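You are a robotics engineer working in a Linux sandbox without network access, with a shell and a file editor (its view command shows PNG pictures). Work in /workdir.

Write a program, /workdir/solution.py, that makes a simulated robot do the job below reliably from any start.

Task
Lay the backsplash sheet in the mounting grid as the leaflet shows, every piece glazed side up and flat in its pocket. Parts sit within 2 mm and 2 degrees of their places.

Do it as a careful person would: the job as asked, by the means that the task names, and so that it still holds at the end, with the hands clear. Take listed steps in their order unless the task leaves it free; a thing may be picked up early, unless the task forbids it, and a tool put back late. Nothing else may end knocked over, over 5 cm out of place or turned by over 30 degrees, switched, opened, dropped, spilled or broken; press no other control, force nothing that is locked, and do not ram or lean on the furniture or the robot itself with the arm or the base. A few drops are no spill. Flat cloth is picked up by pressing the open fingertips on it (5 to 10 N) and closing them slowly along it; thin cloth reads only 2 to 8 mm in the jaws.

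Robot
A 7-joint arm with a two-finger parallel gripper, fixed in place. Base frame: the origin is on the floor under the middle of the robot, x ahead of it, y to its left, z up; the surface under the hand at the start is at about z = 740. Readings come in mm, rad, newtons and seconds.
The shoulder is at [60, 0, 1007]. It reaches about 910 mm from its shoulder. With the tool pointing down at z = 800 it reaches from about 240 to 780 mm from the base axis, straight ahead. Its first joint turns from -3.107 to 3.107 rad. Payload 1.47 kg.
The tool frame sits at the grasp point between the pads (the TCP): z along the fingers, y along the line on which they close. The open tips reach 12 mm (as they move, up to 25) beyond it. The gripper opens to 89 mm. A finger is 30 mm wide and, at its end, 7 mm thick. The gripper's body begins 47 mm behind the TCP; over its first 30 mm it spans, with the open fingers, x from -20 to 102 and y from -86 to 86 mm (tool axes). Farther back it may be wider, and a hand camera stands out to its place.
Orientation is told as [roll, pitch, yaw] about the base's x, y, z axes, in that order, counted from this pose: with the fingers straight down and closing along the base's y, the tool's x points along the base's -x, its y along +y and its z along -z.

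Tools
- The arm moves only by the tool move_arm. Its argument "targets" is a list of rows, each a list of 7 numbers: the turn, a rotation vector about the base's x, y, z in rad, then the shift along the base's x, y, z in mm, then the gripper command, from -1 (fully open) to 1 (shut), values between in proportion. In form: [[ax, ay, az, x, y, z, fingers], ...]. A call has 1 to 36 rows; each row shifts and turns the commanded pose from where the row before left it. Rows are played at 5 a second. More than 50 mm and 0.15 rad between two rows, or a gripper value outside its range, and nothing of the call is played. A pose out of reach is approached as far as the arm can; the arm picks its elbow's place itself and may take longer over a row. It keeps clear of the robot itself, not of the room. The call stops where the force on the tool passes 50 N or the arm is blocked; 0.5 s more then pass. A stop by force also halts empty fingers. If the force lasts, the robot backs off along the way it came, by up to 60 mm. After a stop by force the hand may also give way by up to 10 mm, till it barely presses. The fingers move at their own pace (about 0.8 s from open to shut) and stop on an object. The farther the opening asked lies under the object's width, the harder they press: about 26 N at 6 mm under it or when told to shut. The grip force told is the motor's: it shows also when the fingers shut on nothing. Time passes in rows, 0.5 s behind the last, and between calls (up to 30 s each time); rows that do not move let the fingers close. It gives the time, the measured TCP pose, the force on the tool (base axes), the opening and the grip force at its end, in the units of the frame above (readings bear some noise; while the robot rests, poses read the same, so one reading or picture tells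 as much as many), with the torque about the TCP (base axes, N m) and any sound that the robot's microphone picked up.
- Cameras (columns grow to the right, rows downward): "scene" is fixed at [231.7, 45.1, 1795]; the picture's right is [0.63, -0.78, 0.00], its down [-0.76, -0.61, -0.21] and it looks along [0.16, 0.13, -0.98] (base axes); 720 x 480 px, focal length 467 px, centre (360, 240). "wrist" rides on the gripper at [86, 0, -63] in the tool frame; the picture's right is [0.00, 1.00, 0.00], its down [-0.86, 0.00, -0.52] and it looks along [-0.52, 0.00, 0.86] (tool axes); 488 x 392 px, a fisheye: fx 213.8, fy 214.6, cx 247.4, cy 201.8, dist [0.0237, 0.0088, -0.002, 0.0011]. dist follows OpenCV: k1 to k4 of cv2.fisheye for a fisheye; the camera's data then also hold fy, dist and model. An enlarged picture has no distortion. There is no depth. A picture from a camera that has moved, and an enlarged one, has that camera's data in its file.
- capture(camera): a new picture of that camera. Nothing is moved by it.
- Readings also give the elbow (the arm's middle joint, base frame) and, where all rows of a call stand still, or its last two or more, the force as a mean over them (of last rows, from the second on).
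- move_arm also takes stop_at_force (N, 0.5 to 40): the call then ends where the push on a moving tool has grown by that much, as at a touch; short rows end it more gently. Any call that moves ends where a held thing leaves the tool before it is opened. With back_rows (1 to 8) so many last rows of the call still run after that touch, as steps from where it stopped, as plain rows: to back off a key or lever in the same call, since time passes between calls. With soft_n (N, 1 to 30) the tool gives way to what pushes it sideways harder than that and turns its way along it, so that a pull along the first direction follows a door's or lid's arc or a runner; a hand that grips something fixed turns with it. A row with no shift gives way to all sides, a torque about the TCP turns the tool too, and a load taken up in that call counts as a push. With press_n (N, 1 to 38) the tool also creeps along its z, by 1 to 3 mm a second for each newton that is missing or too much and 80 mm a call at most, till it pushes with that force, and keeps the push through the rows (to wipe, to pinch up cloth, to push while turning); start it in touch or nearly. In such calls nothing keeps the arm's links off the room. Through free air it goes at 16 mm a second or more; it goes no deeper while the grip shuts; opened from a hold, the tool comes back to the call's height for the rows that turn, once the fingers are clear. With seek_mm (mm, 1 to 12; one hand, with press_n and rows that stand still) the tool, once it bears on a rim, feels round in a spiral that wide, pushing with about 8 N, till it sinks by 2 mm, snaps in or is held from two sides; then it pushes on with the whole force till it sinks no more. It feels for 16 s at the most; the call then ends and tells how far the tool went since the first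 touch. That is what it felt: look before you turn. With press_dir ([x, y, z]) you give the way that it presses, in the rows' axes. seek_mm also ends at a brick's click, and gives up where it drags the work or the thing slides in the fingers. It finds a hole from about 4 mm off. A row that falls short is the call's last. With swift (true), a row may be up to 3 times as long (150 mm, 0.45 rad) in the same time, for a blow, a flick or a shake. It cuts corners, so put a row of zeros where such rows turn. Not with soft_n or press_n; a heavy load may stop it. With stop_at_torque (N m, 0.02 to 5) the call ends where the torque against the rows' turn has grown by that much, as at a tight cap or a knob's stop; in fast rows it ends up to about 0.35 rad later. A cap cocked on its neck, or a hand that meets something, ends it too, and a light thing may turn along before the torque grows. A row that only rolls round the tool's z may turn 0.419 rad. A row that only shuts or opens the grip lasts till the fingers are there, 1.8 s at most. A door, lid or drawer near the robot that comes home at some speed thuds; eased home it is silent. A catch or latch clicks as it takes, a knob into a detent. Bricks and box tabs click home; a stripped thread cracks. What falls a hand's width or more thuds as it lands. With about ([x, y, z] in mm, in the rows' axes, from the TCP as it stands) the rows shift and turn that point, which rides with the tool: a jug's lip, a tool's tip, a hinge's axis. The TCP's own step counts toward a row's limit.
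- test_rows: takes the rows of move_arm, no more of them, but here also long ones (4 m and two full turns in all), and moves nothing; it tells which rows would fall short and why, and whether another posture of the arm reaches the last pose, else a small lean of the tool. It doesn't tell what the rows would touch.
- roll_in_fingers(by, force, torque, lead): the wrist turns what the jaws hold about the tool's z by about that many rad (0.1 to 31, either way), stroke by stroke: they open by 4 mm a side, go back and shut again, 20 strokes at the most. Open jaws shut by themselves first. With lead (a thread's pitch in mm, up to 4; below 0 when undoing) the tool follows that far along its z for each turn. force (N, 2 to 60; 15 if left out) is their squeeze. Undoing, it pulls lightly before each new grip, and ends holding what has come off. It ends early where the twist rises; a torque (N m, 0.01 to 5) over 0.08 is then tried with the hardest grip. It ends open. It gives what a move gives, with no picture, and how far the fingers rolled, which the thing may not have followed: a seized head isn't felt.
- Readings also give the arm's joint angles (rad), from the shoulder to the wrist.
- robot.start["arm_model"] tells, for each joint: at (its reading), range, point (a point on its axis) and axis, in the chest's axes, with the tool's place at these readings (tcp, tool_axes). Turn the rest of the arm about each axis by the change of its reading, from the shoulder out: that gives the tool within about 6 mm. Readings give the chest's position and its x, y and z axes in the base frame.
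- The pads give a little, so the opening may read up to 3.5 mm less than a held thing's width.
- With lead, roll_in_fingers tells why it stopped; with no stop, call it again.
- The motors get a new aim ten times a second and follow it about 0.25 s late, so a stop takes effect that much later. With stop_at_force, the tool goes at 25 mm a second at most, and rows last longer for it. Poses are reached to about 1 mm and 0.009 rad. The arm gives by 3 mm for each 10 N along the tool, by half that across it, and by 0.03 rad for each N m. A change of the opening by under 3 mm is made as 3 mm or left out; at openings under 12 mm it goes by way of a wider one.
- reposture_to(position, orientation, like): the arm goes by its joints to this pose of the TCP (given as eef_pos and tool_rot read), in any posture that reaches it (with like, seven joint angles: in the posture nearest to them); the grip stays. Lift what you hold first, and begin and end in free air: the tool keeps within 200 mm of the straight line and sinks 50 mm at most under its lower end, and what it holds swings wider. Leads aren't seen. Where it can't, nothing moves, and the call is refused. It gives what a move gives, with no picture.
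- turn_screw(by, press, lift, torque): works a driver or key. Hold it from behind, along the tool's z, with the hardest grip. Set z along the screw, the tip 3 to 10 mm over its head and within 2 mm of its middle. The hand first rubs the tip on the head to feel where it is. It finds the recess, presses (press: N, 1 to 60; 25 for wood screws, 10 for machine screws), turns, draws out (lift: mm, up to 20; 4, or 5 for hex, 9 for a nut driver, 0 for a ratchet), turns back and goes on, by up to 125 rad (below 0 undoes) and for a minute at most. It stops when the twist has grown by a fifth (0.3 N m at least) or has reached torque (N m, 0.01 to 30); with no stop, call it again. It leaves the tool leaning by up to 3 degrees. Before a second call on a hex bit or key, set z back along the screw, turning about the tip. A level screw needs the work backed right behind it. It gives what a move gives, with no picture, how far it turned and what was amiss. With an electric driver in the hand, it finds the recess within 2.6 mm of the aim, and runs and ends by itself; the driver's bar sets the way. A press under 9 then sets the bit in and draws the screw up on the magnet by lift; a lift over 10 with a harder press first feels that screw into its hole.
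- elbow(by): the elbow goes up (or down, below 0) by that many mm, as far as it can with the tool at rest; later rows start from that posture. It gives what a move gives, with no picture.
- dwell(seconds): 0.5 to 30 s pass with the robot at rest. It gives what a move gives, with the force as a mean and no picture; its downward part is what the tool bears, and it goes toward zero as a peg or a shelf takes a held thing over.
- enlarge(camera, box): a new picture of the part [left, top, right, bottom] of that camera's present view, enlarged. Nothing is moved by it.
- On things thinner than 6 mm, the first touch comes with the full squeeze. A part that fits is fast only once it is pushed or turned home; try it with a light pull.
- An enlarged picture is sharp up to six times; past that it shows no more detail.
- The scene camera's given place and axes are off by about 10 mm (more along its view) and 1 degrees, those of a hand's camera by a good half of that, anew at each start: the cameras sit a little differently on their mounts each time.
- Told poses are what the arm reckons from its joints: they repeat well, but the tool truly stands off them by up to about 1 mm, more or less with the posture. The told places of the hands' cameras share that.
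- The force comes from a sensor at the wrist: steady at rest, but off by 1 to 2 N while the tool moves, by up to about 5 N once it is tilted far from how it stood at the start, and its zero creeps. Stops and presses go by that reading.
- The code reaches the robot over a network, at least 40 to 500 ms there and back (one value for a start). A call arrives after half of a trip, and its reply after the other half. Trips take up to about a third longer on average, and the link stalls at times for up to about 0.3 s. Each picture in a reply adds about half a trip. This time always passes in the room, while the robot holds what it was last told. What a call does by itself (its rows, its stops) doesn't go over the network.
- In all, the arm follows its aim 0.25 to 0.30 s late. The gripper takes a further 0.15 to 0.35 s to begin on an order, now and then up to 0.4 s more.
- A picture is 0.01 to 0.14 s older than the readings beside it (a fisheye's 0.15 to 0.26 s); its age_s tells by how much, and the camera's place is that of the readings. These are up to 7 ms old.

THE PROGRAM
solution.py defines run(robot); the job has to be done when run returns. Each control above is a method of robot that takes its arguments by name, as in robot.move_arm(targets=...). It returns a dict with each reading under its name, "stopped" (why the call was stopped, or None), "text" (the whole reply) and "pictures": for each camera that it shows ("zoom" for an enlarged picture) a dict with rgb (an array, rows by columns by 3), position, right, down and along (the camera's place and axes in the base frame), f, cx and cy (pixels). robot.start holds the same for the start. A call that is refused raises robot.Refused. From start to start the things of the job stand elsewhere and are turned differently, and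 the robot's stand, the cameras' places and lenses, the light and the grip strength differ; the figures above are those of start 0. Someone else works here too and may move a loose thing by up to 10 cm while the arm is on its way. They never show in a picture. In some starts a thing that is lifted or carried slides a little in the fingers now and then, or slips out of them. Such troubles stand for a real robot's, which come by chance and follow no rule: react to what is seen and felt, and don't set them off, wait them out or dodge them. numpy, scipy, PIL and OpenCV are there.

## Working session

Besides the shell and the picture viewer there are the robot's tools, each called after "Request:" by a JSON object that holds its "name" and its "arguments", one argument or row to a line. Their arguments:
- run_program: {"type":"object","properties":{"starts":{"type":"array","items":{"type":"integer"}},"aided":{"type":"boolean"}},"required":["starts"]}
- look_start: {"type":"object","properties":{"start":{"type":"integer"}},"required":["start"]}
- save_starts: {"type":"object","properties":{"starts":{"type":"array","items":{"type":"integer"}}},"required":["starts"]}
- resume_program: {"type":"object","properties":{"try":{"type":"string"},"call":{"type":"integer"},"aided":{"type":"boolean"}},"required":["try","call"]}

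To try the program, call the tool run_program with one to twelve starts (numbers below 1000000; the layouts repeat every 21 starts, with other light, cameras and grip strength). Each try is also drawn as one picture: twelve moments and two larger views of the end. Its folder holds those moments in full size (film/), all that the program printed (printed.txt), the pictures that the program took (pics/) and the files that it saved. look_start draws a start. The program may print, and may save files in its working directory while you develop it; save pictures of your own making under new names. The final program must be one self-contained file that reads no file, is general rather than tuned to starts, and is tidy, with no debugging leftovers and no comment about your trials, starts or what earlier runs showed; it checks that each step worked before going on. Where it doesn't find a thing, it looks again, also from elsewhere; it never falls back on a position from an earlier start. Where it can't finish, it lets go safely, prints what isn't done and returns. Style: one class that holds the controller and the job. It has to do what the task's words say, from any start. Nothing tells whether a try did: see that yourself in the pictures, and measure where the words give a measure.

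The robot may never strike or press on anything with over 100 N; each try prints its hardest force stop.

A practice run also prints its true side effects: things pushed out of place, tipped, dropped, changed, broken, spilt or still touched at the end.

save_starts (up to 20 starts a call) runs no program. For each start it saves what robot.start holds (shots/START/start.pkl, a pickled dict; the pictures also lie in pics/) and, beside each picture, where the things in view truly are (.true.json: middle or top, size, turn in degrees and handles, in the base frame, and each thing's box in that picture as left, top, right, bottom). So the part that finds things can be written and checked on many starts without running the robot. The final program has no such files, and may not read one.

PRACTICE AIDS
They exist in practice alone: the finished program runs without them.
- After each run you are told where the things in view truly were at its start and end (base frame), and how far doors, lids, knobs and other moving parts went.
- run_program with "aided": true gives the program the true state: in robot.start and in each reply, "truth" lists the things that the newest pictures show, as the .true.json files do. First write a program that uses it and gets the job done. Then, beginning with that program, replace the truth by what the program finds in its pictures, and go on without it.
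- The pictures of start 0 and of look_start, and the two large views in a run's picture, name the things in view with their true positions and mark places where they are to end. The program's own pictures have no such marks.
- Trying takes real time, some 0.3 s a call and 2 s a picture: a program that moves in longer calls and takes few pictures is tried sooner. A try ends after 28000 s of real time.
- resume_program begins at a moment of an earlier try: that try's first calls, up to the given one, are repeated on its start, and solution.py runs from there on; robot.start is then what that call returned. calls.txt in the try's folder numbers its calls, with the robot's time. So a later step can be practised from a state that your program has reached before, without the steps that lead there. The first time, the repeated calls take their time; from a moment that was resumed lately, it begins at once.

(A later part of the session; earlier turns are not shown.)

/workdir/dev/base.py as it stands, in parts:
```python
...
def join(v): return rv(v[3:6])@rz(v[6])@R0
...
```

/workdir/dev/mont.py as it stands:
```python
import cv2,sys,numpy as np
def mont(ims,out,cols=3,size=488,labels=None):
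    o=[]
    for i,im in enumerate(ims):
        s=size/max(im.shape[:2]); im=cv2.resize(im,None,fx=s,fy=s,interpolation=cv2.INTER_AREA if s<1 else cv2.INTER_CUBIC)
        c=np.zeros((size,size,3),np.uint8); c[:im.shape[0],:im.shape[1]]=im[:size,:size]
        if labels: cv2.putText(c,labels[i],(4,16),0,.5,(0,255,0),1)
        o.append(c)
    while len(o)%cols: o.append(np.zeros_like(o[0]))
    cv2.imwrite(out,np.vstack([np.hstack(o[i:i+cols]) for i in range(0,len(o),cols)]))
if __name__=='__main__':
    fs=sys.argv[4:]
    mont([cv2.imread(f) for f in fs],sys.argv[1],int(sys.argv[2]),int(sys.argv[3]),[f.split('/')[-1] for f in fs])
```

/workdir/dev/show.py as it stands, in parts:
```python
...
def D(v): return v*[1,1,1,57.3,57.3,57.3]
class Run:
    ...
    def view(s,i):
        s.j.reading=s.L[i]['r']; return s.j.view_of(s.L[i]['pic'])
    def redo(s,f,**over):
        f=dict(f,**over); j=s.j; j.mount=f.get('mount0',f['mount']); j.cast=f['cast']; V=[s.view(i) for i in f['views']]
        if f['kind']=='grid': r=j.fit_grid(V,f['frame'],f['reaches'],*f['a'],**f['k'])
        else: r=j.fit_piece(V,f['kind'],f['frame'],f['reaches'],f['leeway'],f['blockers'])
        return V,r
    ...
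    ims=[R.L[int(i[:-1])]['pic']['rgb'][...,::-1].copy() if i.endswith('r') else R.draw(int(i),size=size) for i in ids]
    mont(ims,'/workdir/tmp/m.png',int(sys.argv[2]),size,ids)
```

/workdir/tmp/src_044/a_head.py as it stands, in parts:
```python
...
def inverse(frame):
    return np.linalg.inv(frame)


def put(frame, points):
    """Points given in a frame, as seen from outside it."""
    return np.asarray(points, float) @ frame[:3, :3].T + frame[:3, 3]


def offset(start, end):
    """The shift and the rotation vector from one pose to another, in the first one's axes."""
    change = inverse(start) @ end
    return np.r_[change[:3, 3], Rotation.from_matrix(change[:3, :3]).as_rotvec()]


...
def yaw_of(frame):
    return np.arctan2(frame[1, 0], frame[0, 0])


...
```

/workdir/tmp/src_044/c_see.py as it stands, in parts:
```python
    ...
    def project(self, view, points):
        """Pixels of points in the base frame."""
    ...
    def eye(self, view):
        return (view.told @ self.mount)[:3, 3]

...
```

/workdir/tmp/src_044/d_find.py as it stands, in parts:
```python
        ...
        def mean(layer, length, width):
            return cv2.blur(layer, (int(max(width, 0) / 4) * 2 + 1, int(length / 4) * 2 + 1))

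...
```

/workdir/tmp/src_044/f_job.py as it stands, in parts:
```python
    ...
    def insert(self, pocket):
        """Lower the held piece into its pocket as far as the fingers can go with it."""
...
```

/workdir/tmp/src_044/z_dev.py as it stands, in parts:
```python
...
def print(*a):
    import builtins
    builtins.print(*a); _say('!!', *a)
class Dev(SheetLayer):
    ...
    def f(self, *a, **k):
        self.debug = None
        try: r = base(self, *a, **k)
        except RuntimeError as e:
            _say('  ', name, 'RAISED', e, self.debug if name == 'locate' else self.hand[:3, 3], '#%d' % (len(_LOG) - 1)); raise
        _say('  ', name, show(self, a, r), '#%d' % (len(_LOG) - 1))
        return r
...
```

```bash
cd /workdir && python3 - <<'E'
import glob,re,numpy as np,collections,pickle,sys
sys.path.insert(0,'dev')
from show import *
for n in ('046_start20','035_start53'):
  R=Run(n)
  v=R.view(0); cam=inverse(R.j.hand)@v.told
  print(n, cam[:3,3])
  for i,e in enumerate(R.L[:42]):
    v=R.view(i); H=R.j.hand
    d=v.told@inverse(cam)
    print(i,'W' if 'dist' in v.lens else 'z',e['r']['time_s'],'tool',D(offset(H,d)),'base',(d-H)[:3,3],H[:3,3],'%.0f'%np.degrees(yaw_of(H)))
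E
```

```text
046_start20 [ 86.05   0.6  -62.96]
0 W 0.0 tool [ 0.  0. -0. -0. -0. -0.] base [0. 0. 0.] [458.7  55.5 991.7] 180
1 W 3.5 tool [ 0.21 -1.05 -0.04  0.07 -0.01 -0.12] base [0.06 1.07 0.08] [ 523.9   65.3 1101.5] 8
2 W 7.0 tool [ 0.39 -0.74  0.2   0.05 -0.02 -0.09] base [-0.37  0.76 -0.12] [ 323.2  383.2 1101.4] 56
3 z 10.2 tool [ 0.6  -0.72  0.15  0.12  0.07 -0.02] base [-0.08  0.95 -0.03] [ 294.1  389.4 1021.5] 45
4 z 14.4 tool [ 0.31 -0.13  0.07  0.    0.1  -0.05] base [-0.3   0.16 -0.01] [ 439.1  330.8 1020.9] 131
5 z 21.3 tool [-0.18 -0.81 -0.18  0.05 -0.05 -0.06] base [0.37 0.75 0.14] [ 233.7  527.9 1021.4] -41
6 z 25.6 tool [ 0.47 -0.54 -0.03  0.04  0.07  0.02] base [-0.06  0.71  0.12] [  88.3  606.7 1036.7] 45
7 z 28.4 tool [ 0.71 -0.92 -0.07  0.1  -0.04 -0.05] base [-0.17  1.13  0.21] [ 300.7  394.  1036.2] 45
8 z 31.2 tool [ 0.53 -0.98  0.3   0.09 -0.02 -0.04] base [-0.28  1.1  -0.19] [ 512.4  181.7 1037. ] 45
9 W 39.4 tool [ 0.28 -0.06 -0.12  0.03  0.05 -0.05] base [-0.23  0.18  0.12] [332.3 467.6 811.1] 131
10 W 46.4 tool [-0.32 -0.94 -0.12  0.04 -0.   -0.  ] base [0.38 0.92 0.12] [375.4 424.2 811.8] -41
11 W 53.3 tool [ 0.02 -1.26  0.13  0.04 -0.04 -0.01] base [ 0.84  0.94 -0.13] [375.3 424.3 846.6] -41
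12 z 60.8 tool [ 0.62 -0.95 -0.07  0.09 -0.07 -0.03] base [-0.46  1.04  0.08] [640.5 192.  865.9] 57
13 z 62.4 tool [ 0.71 -0.69  0.34  0.14 -0.06 -0.06] base [-0.19  0.98 -0.34] [603.3 216.2 865.8] 57
14 z 64.2 tool [ 0.61 -0.87  0.25  0.11 -0.05 -0.01] base [-0.4   0.99 -0.25] [679.2 167.2 865.9] 57
15 z 66.5 tool [ 0.67 -0.55  0.15  0.09  0.02 -0.11] base [-0.12  0.85 -0.15] [652.9 209.  804.1] 58
16 z 71.0 tool [ 0.49 -0.49  0.34  0.1   0.01 -0.08] base [-0.16  0.67 -0.34] [652.7 208.9 778.6] 58
17 W 76.8 tool [-0.07  0.02 -0.16 -0.04  0.01  0.02] base [ 0.06 -0.04  0.16] [425.2 523.2 793.7] 135
18 z 78.8 tool [ 0.35 -0.24  0.35 -0.05  0.01  0.  ] base [-0.42  0.08 -0.34] [428.2 520.1 790.5] 135
19 W 78.8 tool [ 0.35 -0.23  0.34 -0.05  0.01  0.  ] base [-0.42  0.09 -0.34] [428.2 520.1 790.5] 135
20 z 99.1 tool [ 0.58  0.06 -0.03  0.04  0.03 -0.03] base [-0.37  0.45  0.03] [445.8 503.9 865.5] 135
21 z 103.0 tool [ 0.67 -0.93  0.39  0.11 -0.02 -0.02] base [-0.18  1.13 -0.38] [555.2 182.6 868.2] 45
22 z 104.7 tool [ 0.55 -0.6  -0.08  0.16 -0.01 -0.05] base [-0.03  0.81  0.08] [523.4 213.8 867.4] 44
23 z 106.6 tool [ 0.66 -0.95  0.18  0.08 -0.02 -0.07] base [-0.19  1.14 -0.17] [587.4 149.9 867.5] 44
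24 z 109.1 tool [ 0.8  -0.94  0.18  0.1  -0.02 -0.03] base [-0.09  1.23 -0.17] [570.1 196.  807.2] 45
25 z 113.2 tool [ 0.72 -0.91  0.16  0.11 -0.03 -0.01] base [-0.13  1.16 -0.16] [570.3 195.9 781.5] 45
26 W 118.7 tool [ 0.19 -0.1   0.29 -0.01  0.02  0.03] base [-0.2   0.06 -0.29] [414.3 509.1 804. ] 135
27 z 120.7 tool [ 0.29  0.12  0.24  0.03  0.05 -0.08] base [-0.12  0.29 -0.23] [417.7 505.8 799.9] 135
28 W 120.7 tool [ 0.29  0.11  0.14  0.03  0.05 -0.08] base [-0.13  0.29 -0.13] [417.7 505.8 799.9] 135
29 z 136.3 tool [ 0.25 -0.05 -0.08  0.08 -0.03 -0.06] base [-0.22  0.14  0.08] [431.8 490.1 866.8] 135
30 z 140.3 tool [ 0.54 -1.07 -0.2   0.05 -0.04 -0.03] base [-0.37  1.14  0.2 ] [383.9 212.9 849.3] 45
31 z 142.5 tool [ 0.58 -0.67 -0.04  0.14 -0.07 -0.04] base [-0.06  0.89  0.04] [433.1 260.4 801.6] 45
32 z 147.1 tool [ 0.63 -0.88  0.04  0.03 -0.04 -0.03] base [-0.18  1.07 -0.03] [433.1 260.  776.9] 45
33 z 154.0 tool [ 0.73 -0.95  0.17  0.13 -0.03 -0.13] base [-0.14  1.2  -0.02] [ 512.   223.9 1035.9] 45
34 z 156.7 tool [ 0.68 -0.78  0.03  0.12 -0.03 -0.01] base [-0.07  1.03  0.11] [ 301.1  437.3 1036. ] 45
35 z 159.5 tool [ 0.5  -1.01  0.48  0.07 -0.04 -0.07] base [-0.3   1.12 -0.38] [  89.5  649.7 1036.1] 45
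36 z 169.1 tool [ 0.63 -0.75 -0.06  0.08 -0.01 -0.05] base [-0.09  0.97  0.06] [384.9 215.1 848.9] 45
37 z 171.3 tool [ 0.53 -0.56  0.37  0.13  0.04 -0.04] base [-0.04  0.77 -0.37] [433.6 261.7 802. ] 46
38 z 176.2 tool [ 0.62 -0.67  0.09  0.15  0.05 -0.03] base [-0.05  0.91 -0.09] [433.5 260.8 776.7] 46
39 W 181.9 tool [ 0.43  0.07  0.16  0.04  0.01 -0.05] base [-0.26  0.36 -0.16] [350.6 448.5 791.6] 135
40 z 184.1 tool [ 0.25 -0.19  0.2   0.04  0.03 -0.01] base [-0.31  0.04 -0.2 ] [390.8 408.2 787.6] 135
41 W 184.1 tool [ 0.25 -0.2   0.2   0.04  0.03 -0.01] base [-0.31  0.04 -0.2 ] [390.8 408.2 787.6] 135
035_start53 [ 86.2    1.07 -62.8 ]
0 W 0.0 tool [-0.  0.  0.  0. -0.  0.] base [0. 0. 0.] [ 258.3  298.1 1051.7] -180
1 W 3.2 tool [ 0.29 -1.41  0.08 -0.14  0.01 -0.1 ] base [-1.01  1.03 -0.02] [ 318.9  390.  1101.7] 56
2 z 5.5 tool [ 0.54 -1.35  0.17 -0.11 -0.04 -0.09] base [-0.56  1.35 -0.06] [ 303.8  341.2 1020.9] 45
3 z 9.6 tool [ 0.49 -0.43  0.35 -0.03 -0.04 -0.04] base [-0.68  0.14 -0.24] [ 456.5  285.2 1021.3] 131
4 z 16.3 tool [-0.53 -1.28  0.15 -0.09  0.04 -0.1 ] base [ 0.48  1.29 -0.25] [ 257.   482.4 1020.9] -41
5 z 20.4 tool [ 0.65 -1.42  0.52 -0.14 -0.09 -0.05] base [-0.51  1.52 -0.37] [ 108.3  556.7 1037. ] 46
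6 z 22.9 tool [ 0.49 -1.38  0.3  -0.17 -0.08 -0.05] base [-0.61  1.35 -0.19] [ 324.1  347.8 1036.8] 46
7 z 25.5 tool [ 0.48 -1.32 -0.02 -0.17 -0.09 -0.04] base [-0.63  1.25  0.12] [ 539.3  139.3 1036.9] 46
8 W 34.1 tool [ 0.23 -0.42 -0.43 -0.07 -0.07 -0.04] base [-0.47 -0.1   0.43] [339.4 363.4 811.3] 131
9 W 41.0 tool [-0.26 -1.49  0.1  -0.12  0.07 -0.03] base [ 0.78  1.3  -0.09] [339.4 362.4 811.4] -41
10 W 47.0 tool [-0.38 -1.48  0.11 -0.03  0.07 -0.03] base [ 0.69  1.37 -0.11] [339.2 362.6 846. ] -41
11 z 53.9 tool [ 0.38 -1.53 -0.05 -0.11  0.06 -0.  ] base [-0.88  1.31  0.05] [631.2 103.4 865.9] 48
12 z 55.6 tool [ 0.44 -1.5   0.13 -0.13  0.05 -0.08] base [-0.82  1.33 -0.13] [597.7 133.8 866.1] 48
13 z 57.1 tool [ 0.74 -1.65  0.25 -0.11  0.06 -0.07] base [-0.73  1.66 -0.25] [664.3  73.1 866.2] 48
14 z 59.3 tool [ 0.66 -1.14  0.17 -0.12  0.08 -0.08] base [-0.4   1.25 -0.17] [645.5 118.5 804. ] 48
15 z 68.5 tool [ 0.51 -1.21 -0.18 -0.11 -0.04 -0.08] base [-0.56  1.19  0.18] [646.1 118.7 778.9] 48
16 W 74.4 tool [ 0.39 -0.21  0.25 -0.07 -0.05  0.01] base [-0.43  0.12 -0.25] [443.6 478.3 794.8] 136
17 z 76.2 tool [ 0.47 -0.2   0.06 -0.06 -0.04  0.04] base [-0.48  0.19 -0.06] [448.1 474.5 790.3] 136
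18 W 76.2 tool [ 0.47 -0.21  0.07 -0.06 -0.04  0.04] base [-0.48  0.18 -0.06] [448.1 474.5 790.3] 136
19 z 94.5 tool [ 0.55 -0.38 -0.01 -0.05 -0.08 -0.08] base [-0.66  0.11  0.02] [461.4 460.  865.8] 136
20 z 98.0 tool [ 0.55 -1.28  0.18 -0.15  0.03 -0.04] base [-0.59  1.27 -0.17] [596.7 134.6 868.1] 48
21 z 99.6 tool [ 0.46 -1.35  0.04 -0.11 -0.04 -0.08] base [-0.7   1.25 -0.03] [562.7 165.1 867.7] 48
22 z 101.4 tool [ 0.49 -1.17  0.   -0.16  0.04 -0.07] base [-0.54  1.15  0.01] [629.9 105.4 868.1] 48
23 z 103.7 tool [ 0.57 -1.56  0.03 -0.07  0.02 -0.05] base [-0.77  1.47 -0.03] [611.7 150.1 807.2] 48
24 z 109.5 tool [ 0.41 -1.33  0.12 -0.18  0.01 -0.03] base [-0.71  1.2  -0.12] [612.1 149.9 782.4] 48
25 W 115.1 tool [ 0.41 -0.2  -0.03 -0.02 -0.09 -0.07] base [-0.43  0.14  0.03] [430.1 467.4 804.7] 136
26 z 116.9 tool [ 0.4  -0.36  0.05 -0.01  0.01 -0.07] base [-0.53  0.02 -0.05] [434.2 463.4 801. ] 136
27 W 116.9 tool [ 0.39 -0.37  0.05 -0.    0.01 -0.07] base [-0.54  0.01 -0.05] [434.2 463.4 801. ] 136
28 z 133.4 tool [ 0.46 -0.55  0.05 -0.04 -0.08 -0.  ] base [-0.71 -0.08 -0.04] [449.4 447.8 868. ] 136
29 z 137.8 tool [ 0.2  -1.42  0.01 -0.2   0.05 -0.09] base [-0.4   1.38 -0.  ] [ 79.8 434.8 848.6] 24
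30 z 139.8 tool [ 0.36 -1.51 -0.21 -0.2   0.04 -0.01] base [-0.29  1.53  0.22] [142.5 461.8 800.8] 24
31 z 145.9 tool [ 0.31 -1.46  0.06 -0.08 -0.03 -0.09] base [-0.32  1.46 -0.06] [142.3 463.  777.1] 24
32 W 152.1 tool [ 0.66 -0.21 -0.15 -0.11 -0.08 -0.07] base [-0.62  0.31  0.15] [369.3 401.9 791.9] 136
33 z 154.1 tool [ 0.53 -0.34 -0.13 -0.12 -0.06 -0.07] base [-0.62  0.13  0.13] [409.5 362.9 787.6] 136
34 W 154.1 tool [ 0.53 -0.34 -0.24 -0.12 -0.07 -0.07] base [-0.61  0.13  0.23] [409.5 362.9 787.6] 136
35 z 174.6 tool [-0.8  -1.17  0.35 -0.11  0.14 -0.03] base [ 0.24  1.4  -0.34] [362.5 411.8 849.2] -44
36 z 176.5 tool [-0.35 -1.39  0.13 -0.1   0.09 -0.07] base [ 0.6   1.3  -0.13] [493.1 323.9 849.1] -39
37 z 178.6 tool [-0.35 -1.57  0.16 -0.07  0.06 -0.1 ] base [ 0.69  1.45 -0.17] [545.6 279.1 802. ] -38
38 z 182.9 tool [-0.63 -1.33  0.33 -0.14  0.04 -0.07] base [ 0.32  1.43 -0.33] [545.8 278.9 777.1] -38
39 W 190.7 tool [ 0.34 -0.44  0.07 -0.06 -0.12 -0.03] base [-0.54 -0.08 -0.07] [333.8 365.6 797.4] 136
40 z 192.6 tool [ 0.2  -0.46 -0.12 -0.06  0.   -0.01] base [-0.47 -0.19  0.12] [338.  363.  793.5] 136
41 W 192.6 tool [ 0.21 -0.48 -0.11 -0.06  0.01 -0.01] base [-0.48 -0.2   0.11] [338.  363.  793.5] 136
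```

```bash
cd /workdir && cat > dev/incam.py <<'E'
import glob,re,numpy as np,collections,pickle,sys
sys.path.insert(0,'dev')
from show import *
S=collections.defaultdict(list); Dd=collections.defaultdict(list)
for d in sorted(sum([glob.glob(f'runs/{p}_*') for p in sys.argv[1:]],[])):
    try: R=Run(d[5:])
    except Exception as e: continue
    rows=[]
    v=R.view(0); cam=inverse(R.j.hand)@v.told
    A=[];B=[]
    for i,e in enumerate(R.L):
        v=R.view(i); H=R.j.hand
        A.append(np.c_[np.eye(3),H[:3,:3]]); B.append(v.told[:3,3]-H[:3,3])
        F=[f for f in e['fits'] if f['kind']!='grid' and tuple(f['reaches'])==(3,2,1.2)]
        if not F: continue
        T=cam@inverse(v.told)@F[0]['out'][0]
        ax=T[:3,0] if abs(T[0,0])>.7 else T[:3,1]
        yaw=np.degrees(np.arctan(ax[1]/ax[0]))
        rows.append((F[0]['kind'],'hover' if len(e['fits'])>1 else 'pick',T[1,3],yaw,F[0]['out'][1],i,T[0,3]))
    A=np.vstack(A);B=np.concatenate(B); keep=np.arange(len(B))%3<2
    x=np.linalg.lstsq(A[keep][:,[0,1,3,4,5]],B[keep],rcond=None)[0]
    print(d[5:],'bias',x[:2],'cam',x[2:],'res %.2f'%np.std(A[keep][:,[0,1,3,4,5]]@x-B[keep]))
    t=[r for r in rows if r[0] in('cream','red','amber','teal') and r[1]=='hover']
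    if len(t)<5: continue
    m=np.median([r[2] for r in t]); my=np.median([r[3] for r in t if r[0] in('cream','teal')])
    for a,b in zip([None]+rows,rows):
        S[b[0],b[1]].append((b[2]-m,b[3]-my,b[4],d[5:],b[5]))
        if b[1]=='hover' and a[1]=='pick': Dd[b[0]].append((b[2]-a[2],b[3]-a[3],b[6]-a[6]))
for k,v in sorted(S.items()):
    a=np.array([x[:3] for x in v]); print(k,len(a),'y mean %.2f sd %.2f max %.2f | yaw mean %.2f sd %.2f max %.2f | q %.2f'%(a[:,0].mean(),a[:,0].std(),abs(a[:,0]).max(),a[:,1].mean(),a[:,1].std(),abs(a[:,1]).max(),a[:,2].mean()))
for k,v in Dd.items():
    a=np.array(v); print('hover-pick',k,'mean',a.mean(0),'sd',a.std(0),'mad',1.48*np.median(abs(a-np.median(a,0)),0),'max',abs(a).max(0))
for k in [('liner','pick'),('liner','hover'),('trim','hover'),('trim','pick')]:
    print(k,['%.1f %.1f q%.2f %s#%d'%(x[0],x[1],x[2],x[3][:3]+x[3][-2:],x[4]) for x in S[k] if abs(x[0])>.55 or abs(x[1])>.4])
E
python3 dev/incam.py 035 040 041 046
```

```text
035_start42 bias [0.33 0.38] cam [ 86.16   0.01 -62.8 ] res 0.16
035_start44 bias [ 0.55 -0.09] cam [ 86.18  -0.   -62.86] res 0.15
035_start45 bias [-0.39  0.4 ] cam [ 86.18   0.04 -63.07] res 0.17
035_start46 bias [0.64 0.01] cam [ 86.26   0.02 -63.11] res 0.20
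035_start47 bias [-0.68  0.15] cam [ 86.18  -0.03 -62.97] res 0.19
035_start48 bias [0.06 0.66] cam [ 86.25  -0.   -63.12] res 0.20
035_start49 bias [ 0.6  -0.42] cam [ 86.2   -0.   -63.25] res 0.22
035_start51 bias [0.25 0.44] cam [ 86.18   0.01 -63.13] res 0.17
035_start53 bias [0.   0.79] cam [ 86.14   0.   -62.97] res 0.18
035_start54 bias [-0.36  0.62] cam [ 86.07   0.14 -62.8 ] res 0.19
040_start42 bias [0.39 0.35] cam [ 86.15   0.01 -63.18] res 0.17
040_start46 bias [ 0.64 -0.01] cam [ 86.23  -0.05 -63.35] res 0.18
040_start54 bias [-0.37  0.46] cam [ 86.22  -0.01 -62.89] res 0.15
040_start55 bias [ 0.34 -0.42] cam [ 86.2    0.02 -63.  ] res 0.21
040_start56 bias [-0.67  0.2 ] cam [ 86.16   0.09 -62.73] res 0.16
040_start57 bias [0.36 0.46] cam [ 86.19   0.04 -63.14] res 0.15
040_start58 bias [0.19 0.43] cam [ 86.15   0.01 -62.73] res 0.21
040_start60 bias [ 0.23 -0.43] cam [ 86.22   0.   -63.15] res 0.19
040_start61 bias [ 0.65 -0.18] cam [ 86.25  -0.   -63.01] res 0.19
040_start63 bias [-0.19  0.51] cam [ 86.17  -0.02 -62.91] res 0.20
041_start55 bias [ 0.39 -0.45] cam [ 86.2   -0.02 -63.33] res 0.17
041_start58 bias [0.22 0.49] cam [ 86.14  -0.06 -63.06] res 0.18
041_start64 bias [0.38 0.49] cam [ 86.21   0.01 -62.66] res 0.19
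041_start65 bias [-0.14 -0.66] cam [ 86.19   0.04 -62.84] res 0.17
041_start66 bias [-0.54 -0.54] cam [ 86.22   0.   -63.09] res 0.17
041_start67 bias [ 0.46 -0.45] cam [ 86.19   0.   -62.99] res 0.19
041_start68 bias [-0.28 -0.56] cam [ 86.27   0.02 -62.88] res 0.19
041_start69 bias [0.16 0.49] cam [ 86.21  -0.07 -63.26] res 0.16
041_start70 bias [-0.69 -0.17] cam [ 86.19   0.   -63.36] res 0.19
041_start71 bias [ 0.36 -0.65] cam [ 86.23  -0.01 -63.59] res 0.19
046_start20 bias [0.23 0.48] cam [ 86.17   0.04 -63.21] res 0.17
('amber', 'hover') 60 y mean 0.21 sd 0.32 max 1.47 | yaw mean -0.05 sd 0.17 max 0.63 | q 0.83
('amber', 'pick') 59 y mean 0.04 sd 0.21 max 0.89 | yaw mean -0.04 sd 0.19 max 0.70 | q 0.88
('cream', 'hover') 85 y mean -0.04 sd 0.25 max 1.52 | yaw mean -0.04 sd 0.11 max 0.52 | q 0.90
('cream', 'pick') 88 y mean -0.00 sd 0.06 max 0.18 | yaw mean -0.05 sd 0.12 max 0.52 | q 0.93
('liner', 'hover') 28 y mean -0.08 sd 0.54 max 1.73 | yaw mean 0.17 sd 0.28 max 0.73 | q 0.90
('liner', 'pick') 29 y mean -0.28 sd 0.19 max 0.58 | yaw mean 0.02 sd 0.16 max 0.40 | q 0.95
('red', 'hover') 56 y mean -0.03 sd 0.33 max 1.47 | yaw mean -0.06 sd 0.14 max 0.48 | q 0.77
('red', 'pick') 59 y mean -0.10 sd 0.15 max 0.54 | yaw mean -0.06 sd 0.18 max 0.64 | q 0.84
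('teal', 'hover') 86 y mean -0.01 sd 0.15 max 1.06 | yaw mean 0.05 sd 0.15 max 0.51 | q 0.89
('teal', 'pick') 87 y mean -0.06 sd 0.08 max 0.48 | yaw mean 0.01 sd 0.13 max 0.43 | q 0.88
('trim', 'hover') 29 y mean -0.01 sd 0.25 max 0.52 | yaw mean 0.01 sd 0.24 max 0.54 | q 0.94
('trim', 'pick') 30 y mean -0.01 sd 0.17 max 0.40 | yaw mean -0.07 sd 0.16 max 0.37 | q 0.95
hover-pick trim mean [0.01 0.07 0.02] sd [0.23 0.22 0.17] mad [0.18 0.16 0.19] max [0.5  0.81 0.4 ]
hover-pick liner mean [ 0.21  0.13 -0.16] sd [0.53 0.26 0.48] mad [0.42 0.2  0.09] max [1.41 0.73 1.48]
hover-pick teal mean [ 0.05  0.04 -0.01] sd [0.17 0.15 0.94] mad [0.11 0.13 0.6 ] max [1.16 0.46 6.7 ]
hover-pick cream mean [-0.03  0.01  0.43] sd [0.24 0.09 1.06] mad [0.06 0.06 0.47] max [1.56 0.45 5.81]
hover-pick red mean [0.07 0.01 0.27] sd [0.3  0.12 1.2 ] mad [0.16 0.11 0.48] max [1.13 0.47 5.92]
hover-pick amber mean [ 0.19 -0.01  0.28] sd [0.34 0.08 1.21] mad [0.23 0.09 0.66] max [1.42 0.24 4.72]
('liner', 'pick') ['-0.1 -0.4 q0.93 03546#27', '-0.6 -0.1 q0.97 04165#25']
('liner', 'hover') ['-0.4 0.4 q0.97 03542#59', '-0.1 0.4 q0.98 03547#27', '0.3 0.4 q0.74 03548#34', '0.6 0.2 q0.97 03551#27', '0.2 0.5 q0.97 03553#26', '-0.6 0.5 q0.93 04042#35', '-0.8 0.0 q0.93 04054#26', '-0.0 0.7 q0.70 04158#27', '0.8 -0.1 q0.90 04165#27', '1.2 0.2 q0.96 04168#39', '-1.7 -0.7 q0.87 04169#27', '-0.8 -0.1 q0.70 04170#27', '0.2 0.7 q0.67 04620#27']
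('trim', 'hover') ['-0.1 0.5 q0.90 03547#18', '-0.1 -0.4 q0.90 04060#25', '0.1 -0.5 q0.80 04167#25', '-0.3 0.5 q0.72 04169#18']
('trim', 'pick') []
```

```bash
cd /workdir && python3 - <<'E'
import sys
sys.path.insert(0,'dev')
from show import *
R=Run('046_start20'); j=R.j
f=R.L[11]['fits'][-1]; V,(T,q)=R.redo(f)
print(T[:3,3],q,D(offset(np.eye(4),j.mount)))
ims=[]
for k,v in enumerate(V):
    im=v.rgb.astype(np.uint8)[...,::-1].copy(); sc=600/im.shape[1]; im=cv2.resize(im,None,fx=sc,fy=sc,interpolation=cv2.INTER_CUBIC)
    out=[]
    for vv,rows in j.marks:
        if vv is not v: continue
        if not len(rows): out.append('  -  '); continue
        C=v.told@j.mount; P=put(T,rows[:,:3]); n=rows[:,3:6]@C[:3,:3].T
        miss=np.sum(n*(P-C[:3,3]),1)+rows[:,6]
        out.append('%5.2f'%np.median(miss))
        for p,m,er in zip(j.project(v,P+n*(rows[:,6]-miss)[:,None]),miss,rows[:,7]):
            cv2.circle(im,tuple(np.int32(((p+.5)*sc-.5)*16)),24,(0,255,0) if abs(m)<3.5*er else (0,0,255),-1,cv2.LINE_AA,4)
    print(k,' '.join(out)); ims.append(im)
mont(ims,'tmp/m.png',3,600,list('012345'))
E
for d in runs/04[016]_* ; do grep -A1 -m1 "pick \[" $d/dev.txt | grep track_grid | sed "s|^|$d|"; done
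```

```text
[345.87 436.07 751.74] 0.8842592592592593 [ 2.45  5.83  7.34 -0.19 -0.05 -0.66]
0  0.12 -0.73  0.35 -0.09  0.35 -0.32 -0.06 -0.38
1  0.16  0.10 -0.09  0.34 -1.02  0.90 -0.46 -0.25
2 -0.05 -0.32  0.09 -0.20 -0.03  1.92  0.02 -0.18
3   -     -   -0.19  0.11  2.20 -1.64  0.08 -0.44
4 -0.03  0.28 -0.09 -0.04   -     -   -0.19 -0.16
5 -0.03  0.22 -0.22 -0.49   -     -    0.19 -0.79
runs/040_start46   track_grid [ 0.68 -0.48 -0.    0.   -0.   -0.15] 1.00 #17
runs/040_start54   track_grid [ 0.18 -0.52 -0.    0.    0.    0.08] 1.00 #16
runs/040_start56   track_grid [ 0.8  -0.97 -0.    0.   -0.    0.02] 1.00 #26
runs/040_start57   track_grid [ 0.1   0.4   0.   -0.   -0.   -0.24] 1.00 #17
runs/040_start60   track_grid [ 0.87 -0.61  0.   -0.   -0.    0.66] 0.80 #24
runs/040_start61   track_grid [-0.49 -0.29 -0.    0.    0.    0.08] 1.00 #32
runs/040_start63   track_grid [ 5.77  1.13 -0.   -0.    0.   -0.91] 0.82 #17
runs/041_start58   track_grid [ 0.62 -0.84 -0.    0.   -0.   -0.03] 1.00 #17
runs/041_start64   track_grid [-0.14  0.46 -0.    0.   -0.    0.  ] 1.00 #17
runs/041_start65   track_grid [ 0.52 -0.66 -0.    0.    0.    0.08] 1.00 #17
runs/041_start66   track_grid [ 1.11 -0.74 -0.    0.   -0.    0.7 ] 0.72 #27
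runs/041_start67   track_grid [-0.14  0.01  0.   -0.    0.    0.09] 0.97 #24
runs/041_start68   track_grid [-0.89 -0.31 -0.    0.    0.   -0.01] 0.85 #26
runs/041_start69   track_grid [-0.11 -1.72 -0.    0.    0.   -0.18] 0.70 #17
runs/041_start70   track_grid [-0.02 -0.21  0.   -0.    0.   -0.36] 0.97 #17
runs/041_start71   track_grid [-0.12 -1.35  0.   -0.    0.    0.04] 0.99 #24
runs/046_start20   track_grid [ 2.22  0.85 -0.    0.   -0.   -0.24] 1.00 #17
```

View /workdir/tmp/m.png

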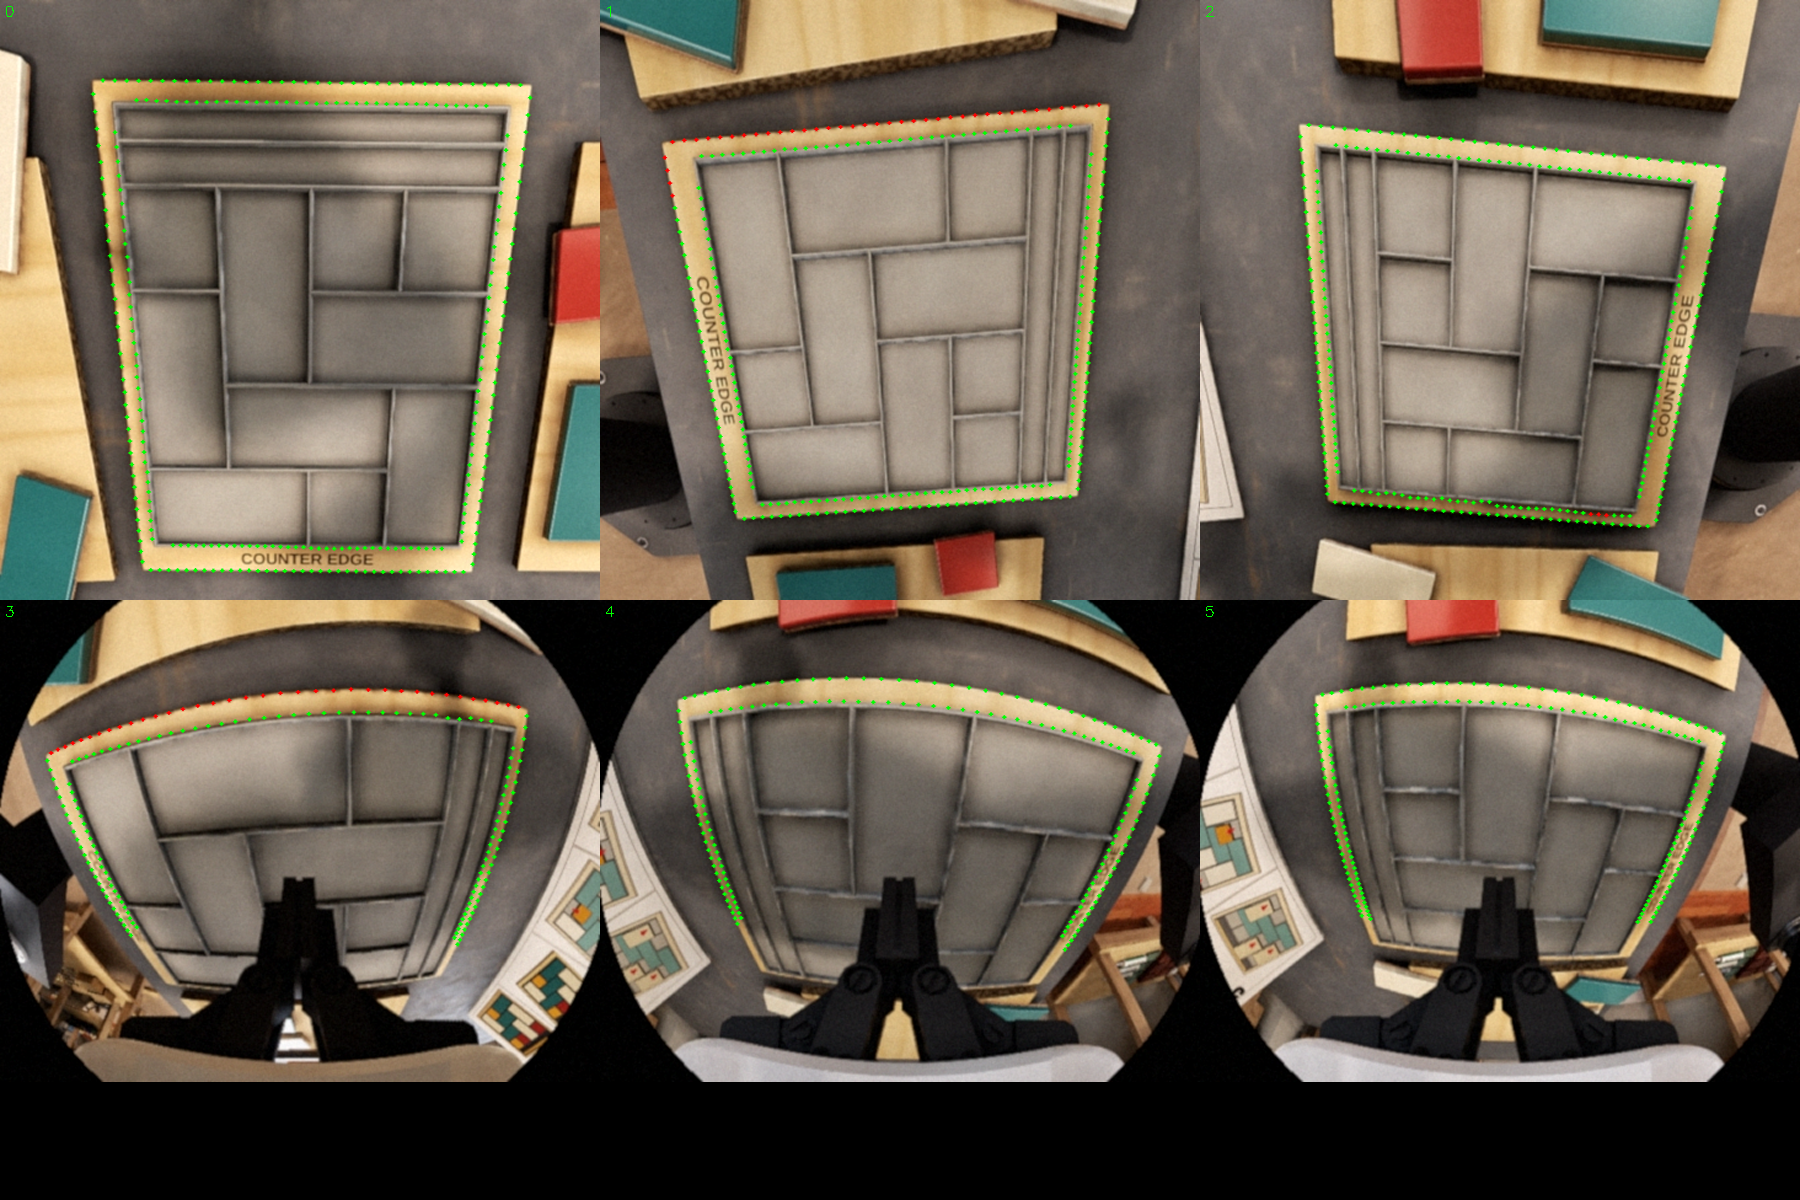

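```bash
cd /workdir && cat dev/ed.py && grep -n "def check_hold" -A26 src/f_job.py && grep -n "def pick" -A24 src/f_job.py && grep -n "def confirm" -A46 src/f_job.py && grep -n "centres\|self.camera\|eef_pos" src/*.py
```

```text
def sub(path, old, new, count=1):
    path='/workdir/src/'+path
    s=open(path).read()
    assert s.count(old)>=1, (path, old)
    open(path,'w').write(s.replace(old,new,count))
def between(path, a, b, new):
    path='/workdir/src/'+path
    s=open(path).read(); i=s.index(a); j=s.index(b,i+1) if b else len(s)
    open(path,'w').write(s[:i]+new+s[j:])
279:    def check_hold(self, holds=HOLDS):
280-        """Measure how the held piece sits in the fingers, where it may have slid."""
281-        piece = self.held
282-        if not self.holding():
283-            raise RuntimeError(f"the {piece.kind} piece has slipped out")
284-        before = self.hand @ piece.in_hand
285-        view = self.close_up(self.outline(piece.kind, before, 14))
286-        if piece.kind not in BARS:
287-            view.blockers = []
288-        order = [0, 1, 2, 3, 4, 5] if abs(piece.in_hand[1, 1]) > 0.7 else [1, 0, 2, 4, 3, 5]
289-        best = 0.4
290-        self.debug = []
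291-        for handicap, reaches, leeway in holds:
292-            frame, agreement = self.fit_piece([view], piece.kind, before, reaches,
293-                                              np.take(leeway, order))
294-            score = agreement - handicap - 0.08 * abs(offset(before, frame)[order[0]])
295-            self.debug += [offset(before, frame)[order][[0, 2, 4]] * (1, 1, 57.3), score]
296-            if score > best:
297-                best, piece.in_hand = score, inverse(self.hand) @ frame
298-        self.centres.append(piece.in_hand[1, 3])
299-
300-    def let_go(self):
301-        """Open just enough and rise off the piece, which is loose again until it is checked."""
302-        piece, self.held = self.held, None
303-        self.set_jaws(SIZES[piece.kind][1] + JAW_PLAY)
304-        self.go(moved(self.aim, Z * 20), stride=10.0, rest=0)
305-        return piece
258:    def pick(self, piece, grip):
259-        """Take a piece and lift it off."""
260-        kind, width = piece.kind, SIZES[piece.kind][1]
261-        self.approach(piece, grip)
262-        if not self.settle(piece.frame @ grip, (1.5, 1.0, 0.45, 0.012, 0.012, 0.02)):
263-            raise RuntimeError(f"something is in the way of taking the {kind} piece")
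264-        self.set_jaws(max(width - 8, 0))
265-        if abs(self.reading["opening"] - width + 1) > 3:
266-            raise RuntimeError(f"the jaws missed the {kind} piece")
267-        self.loose = [other for other in self.loose if other is not piece]
268-        self.held = piece
269-        piece.in_hand = self.squared(inverse(self.hand) @ piece.frame)
270-        self.check_hold(HOLDS[:1])
271-        self.go(moved(self.aim, Z * 6), stride=6.0)
272-
273-    def squared(self, in_hand):
274-        """A piece's pose in the hand once the pads have centred it and laid its sides flat."""
275-        across = in_hand[:3, :2] @ np.round(in_hand[1, :2])
276-        result = pose(axes=turn(np.cross(across, Y)) @ in_hand[:3, :3])
277-        return moved(result, (in_hand[0, 3], np.median(self.centres), in_hand[2, 3]))
278-
279-    def check_hold(self, holds=HOLDS):
280-        """Measure how the held piece sits in the fingers, where it may have slid."""
281-        piece = self.held
282-        if not self.holding():
401:    def confirm(self, pocket):
402-        """Feel and see that a piece lies flat in its pocket; work it in with a fingertip if not."""
403-        kind = pocket.kind
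404-        for nudges_left in range(2 if kind in BARS else 4, -1, -1):
405-            place = self.grid @ pocket.place
406-            proud = self.feel(kind, place, Z * SIZES[kind][2] / 2)
407-            self.go(moved(self.aim, Z * 15), stride=15.0, rest=0)
408-            pocket.blocked = proud is not None and proud > SEATED
409-            if proud is None or proud < -2.5:
410-                break
411-            facing = self.unposed(self.hand)[3]
412-            if not pocket.blocked:
413-                return any(self.shows(self.look_at(kind, place, facing, aside), kind, place)
414-                           for aside in (0, 60, -60))
415-            view = self.look_at(kind, place, facing)
416-            frame, agreement = self.fit_piece(
417-                [view], kind, moved(place, Z * proud), (8, 4, 2.5, 1.5), (4, 4, 3, 0.1, 0.05, 0.05),
418-                self.piece_boxes())
419-            if (agreement < 0.55 or not nudges_left or proud > RIB_HEIGHT + 3
420-                    or not self.track_grid(self.capture())):
421-                break
422-            self.work_in(kind, frame, self.grid @ pocket.place)
423-        return False
424-
425-    def work_in(self, kind, frame, place):
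426-        """Bring a piece that lies on the ribs over its pocket.
427-
428-        It is pushed if there is room for that, else dragged by the part that the rib holds up.
429-        """
430-        push = self.plan_push(kind, frame, place)
431-        if push:
432-            self.push(*push)
433-            return
434-        flat, home = level(*frame[:3, 3], yaw_of(frame)), (place - frame)[:3, 3] * (1, 1, 0)
435-        raised = min(SIDES, key=lambda side: home @ flat[:3, :3] @ side)
436-        spot = raised * np.maximum(np.divide(SIZES[kind], 2) - 24, 0) + Z * SIZES[kind][2] / 2
437-        stroke = home + 8 * unit(home)
438-        if self.feel(kind, flat, spot, stroke) is not None:
439-            self.drag(9, stroke)
440-
441-    # ------------------------------------------------------------------ the job
442-
443-    def choose(self, pocket):
444-        """The piece to go on with: whatever lies over the pocket, else the handiest of its kind."""
445-        place = self.grid @ pocket.place
446-        pieces = [piece for piece in self.loose if self.covers(
447-            pocket.kind, place, put(piece.frame, self.footprint(piece.kind, 8)), 0).any()]
src/b_arm.py:14:        self.camera = inverse(self.hand) @ self.first_view.told
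src/b_arm.py:18:        self.centres = [0.0]                        # where between the jaws held pieces were seen
src/b_arm.py:33:        return pose(self.reading["eef_pos"], axes @ TOOL_DOWN)
src/b_arm.py:236:        wide = SimpleNamespace(told=self.hand @ self.camera, lens=self.first_view.lens)
src/b_arm.py:255:                    hand = moved(hand, eye - put(hand, self.camera[:3, 3]))
src/f_job.py:10:        hand = moved(hand, eye - put(hand, self.camera[:3, 3]))
src/f_job.py:117:        return put(self.hand, self.camera[:3, 3])
src/f_job.py:277:        return moved(result, (in_hand[0, 3], np.median(self.centres), in_hand[2, 3]))
src/f_job.py:298:        self.centres.append(piece.in_hand[1, 3])
src/f_job.py:319:        missing = max(rim - 25 - put(hand, self.camera[:3, 3]) @ way, 0)
```

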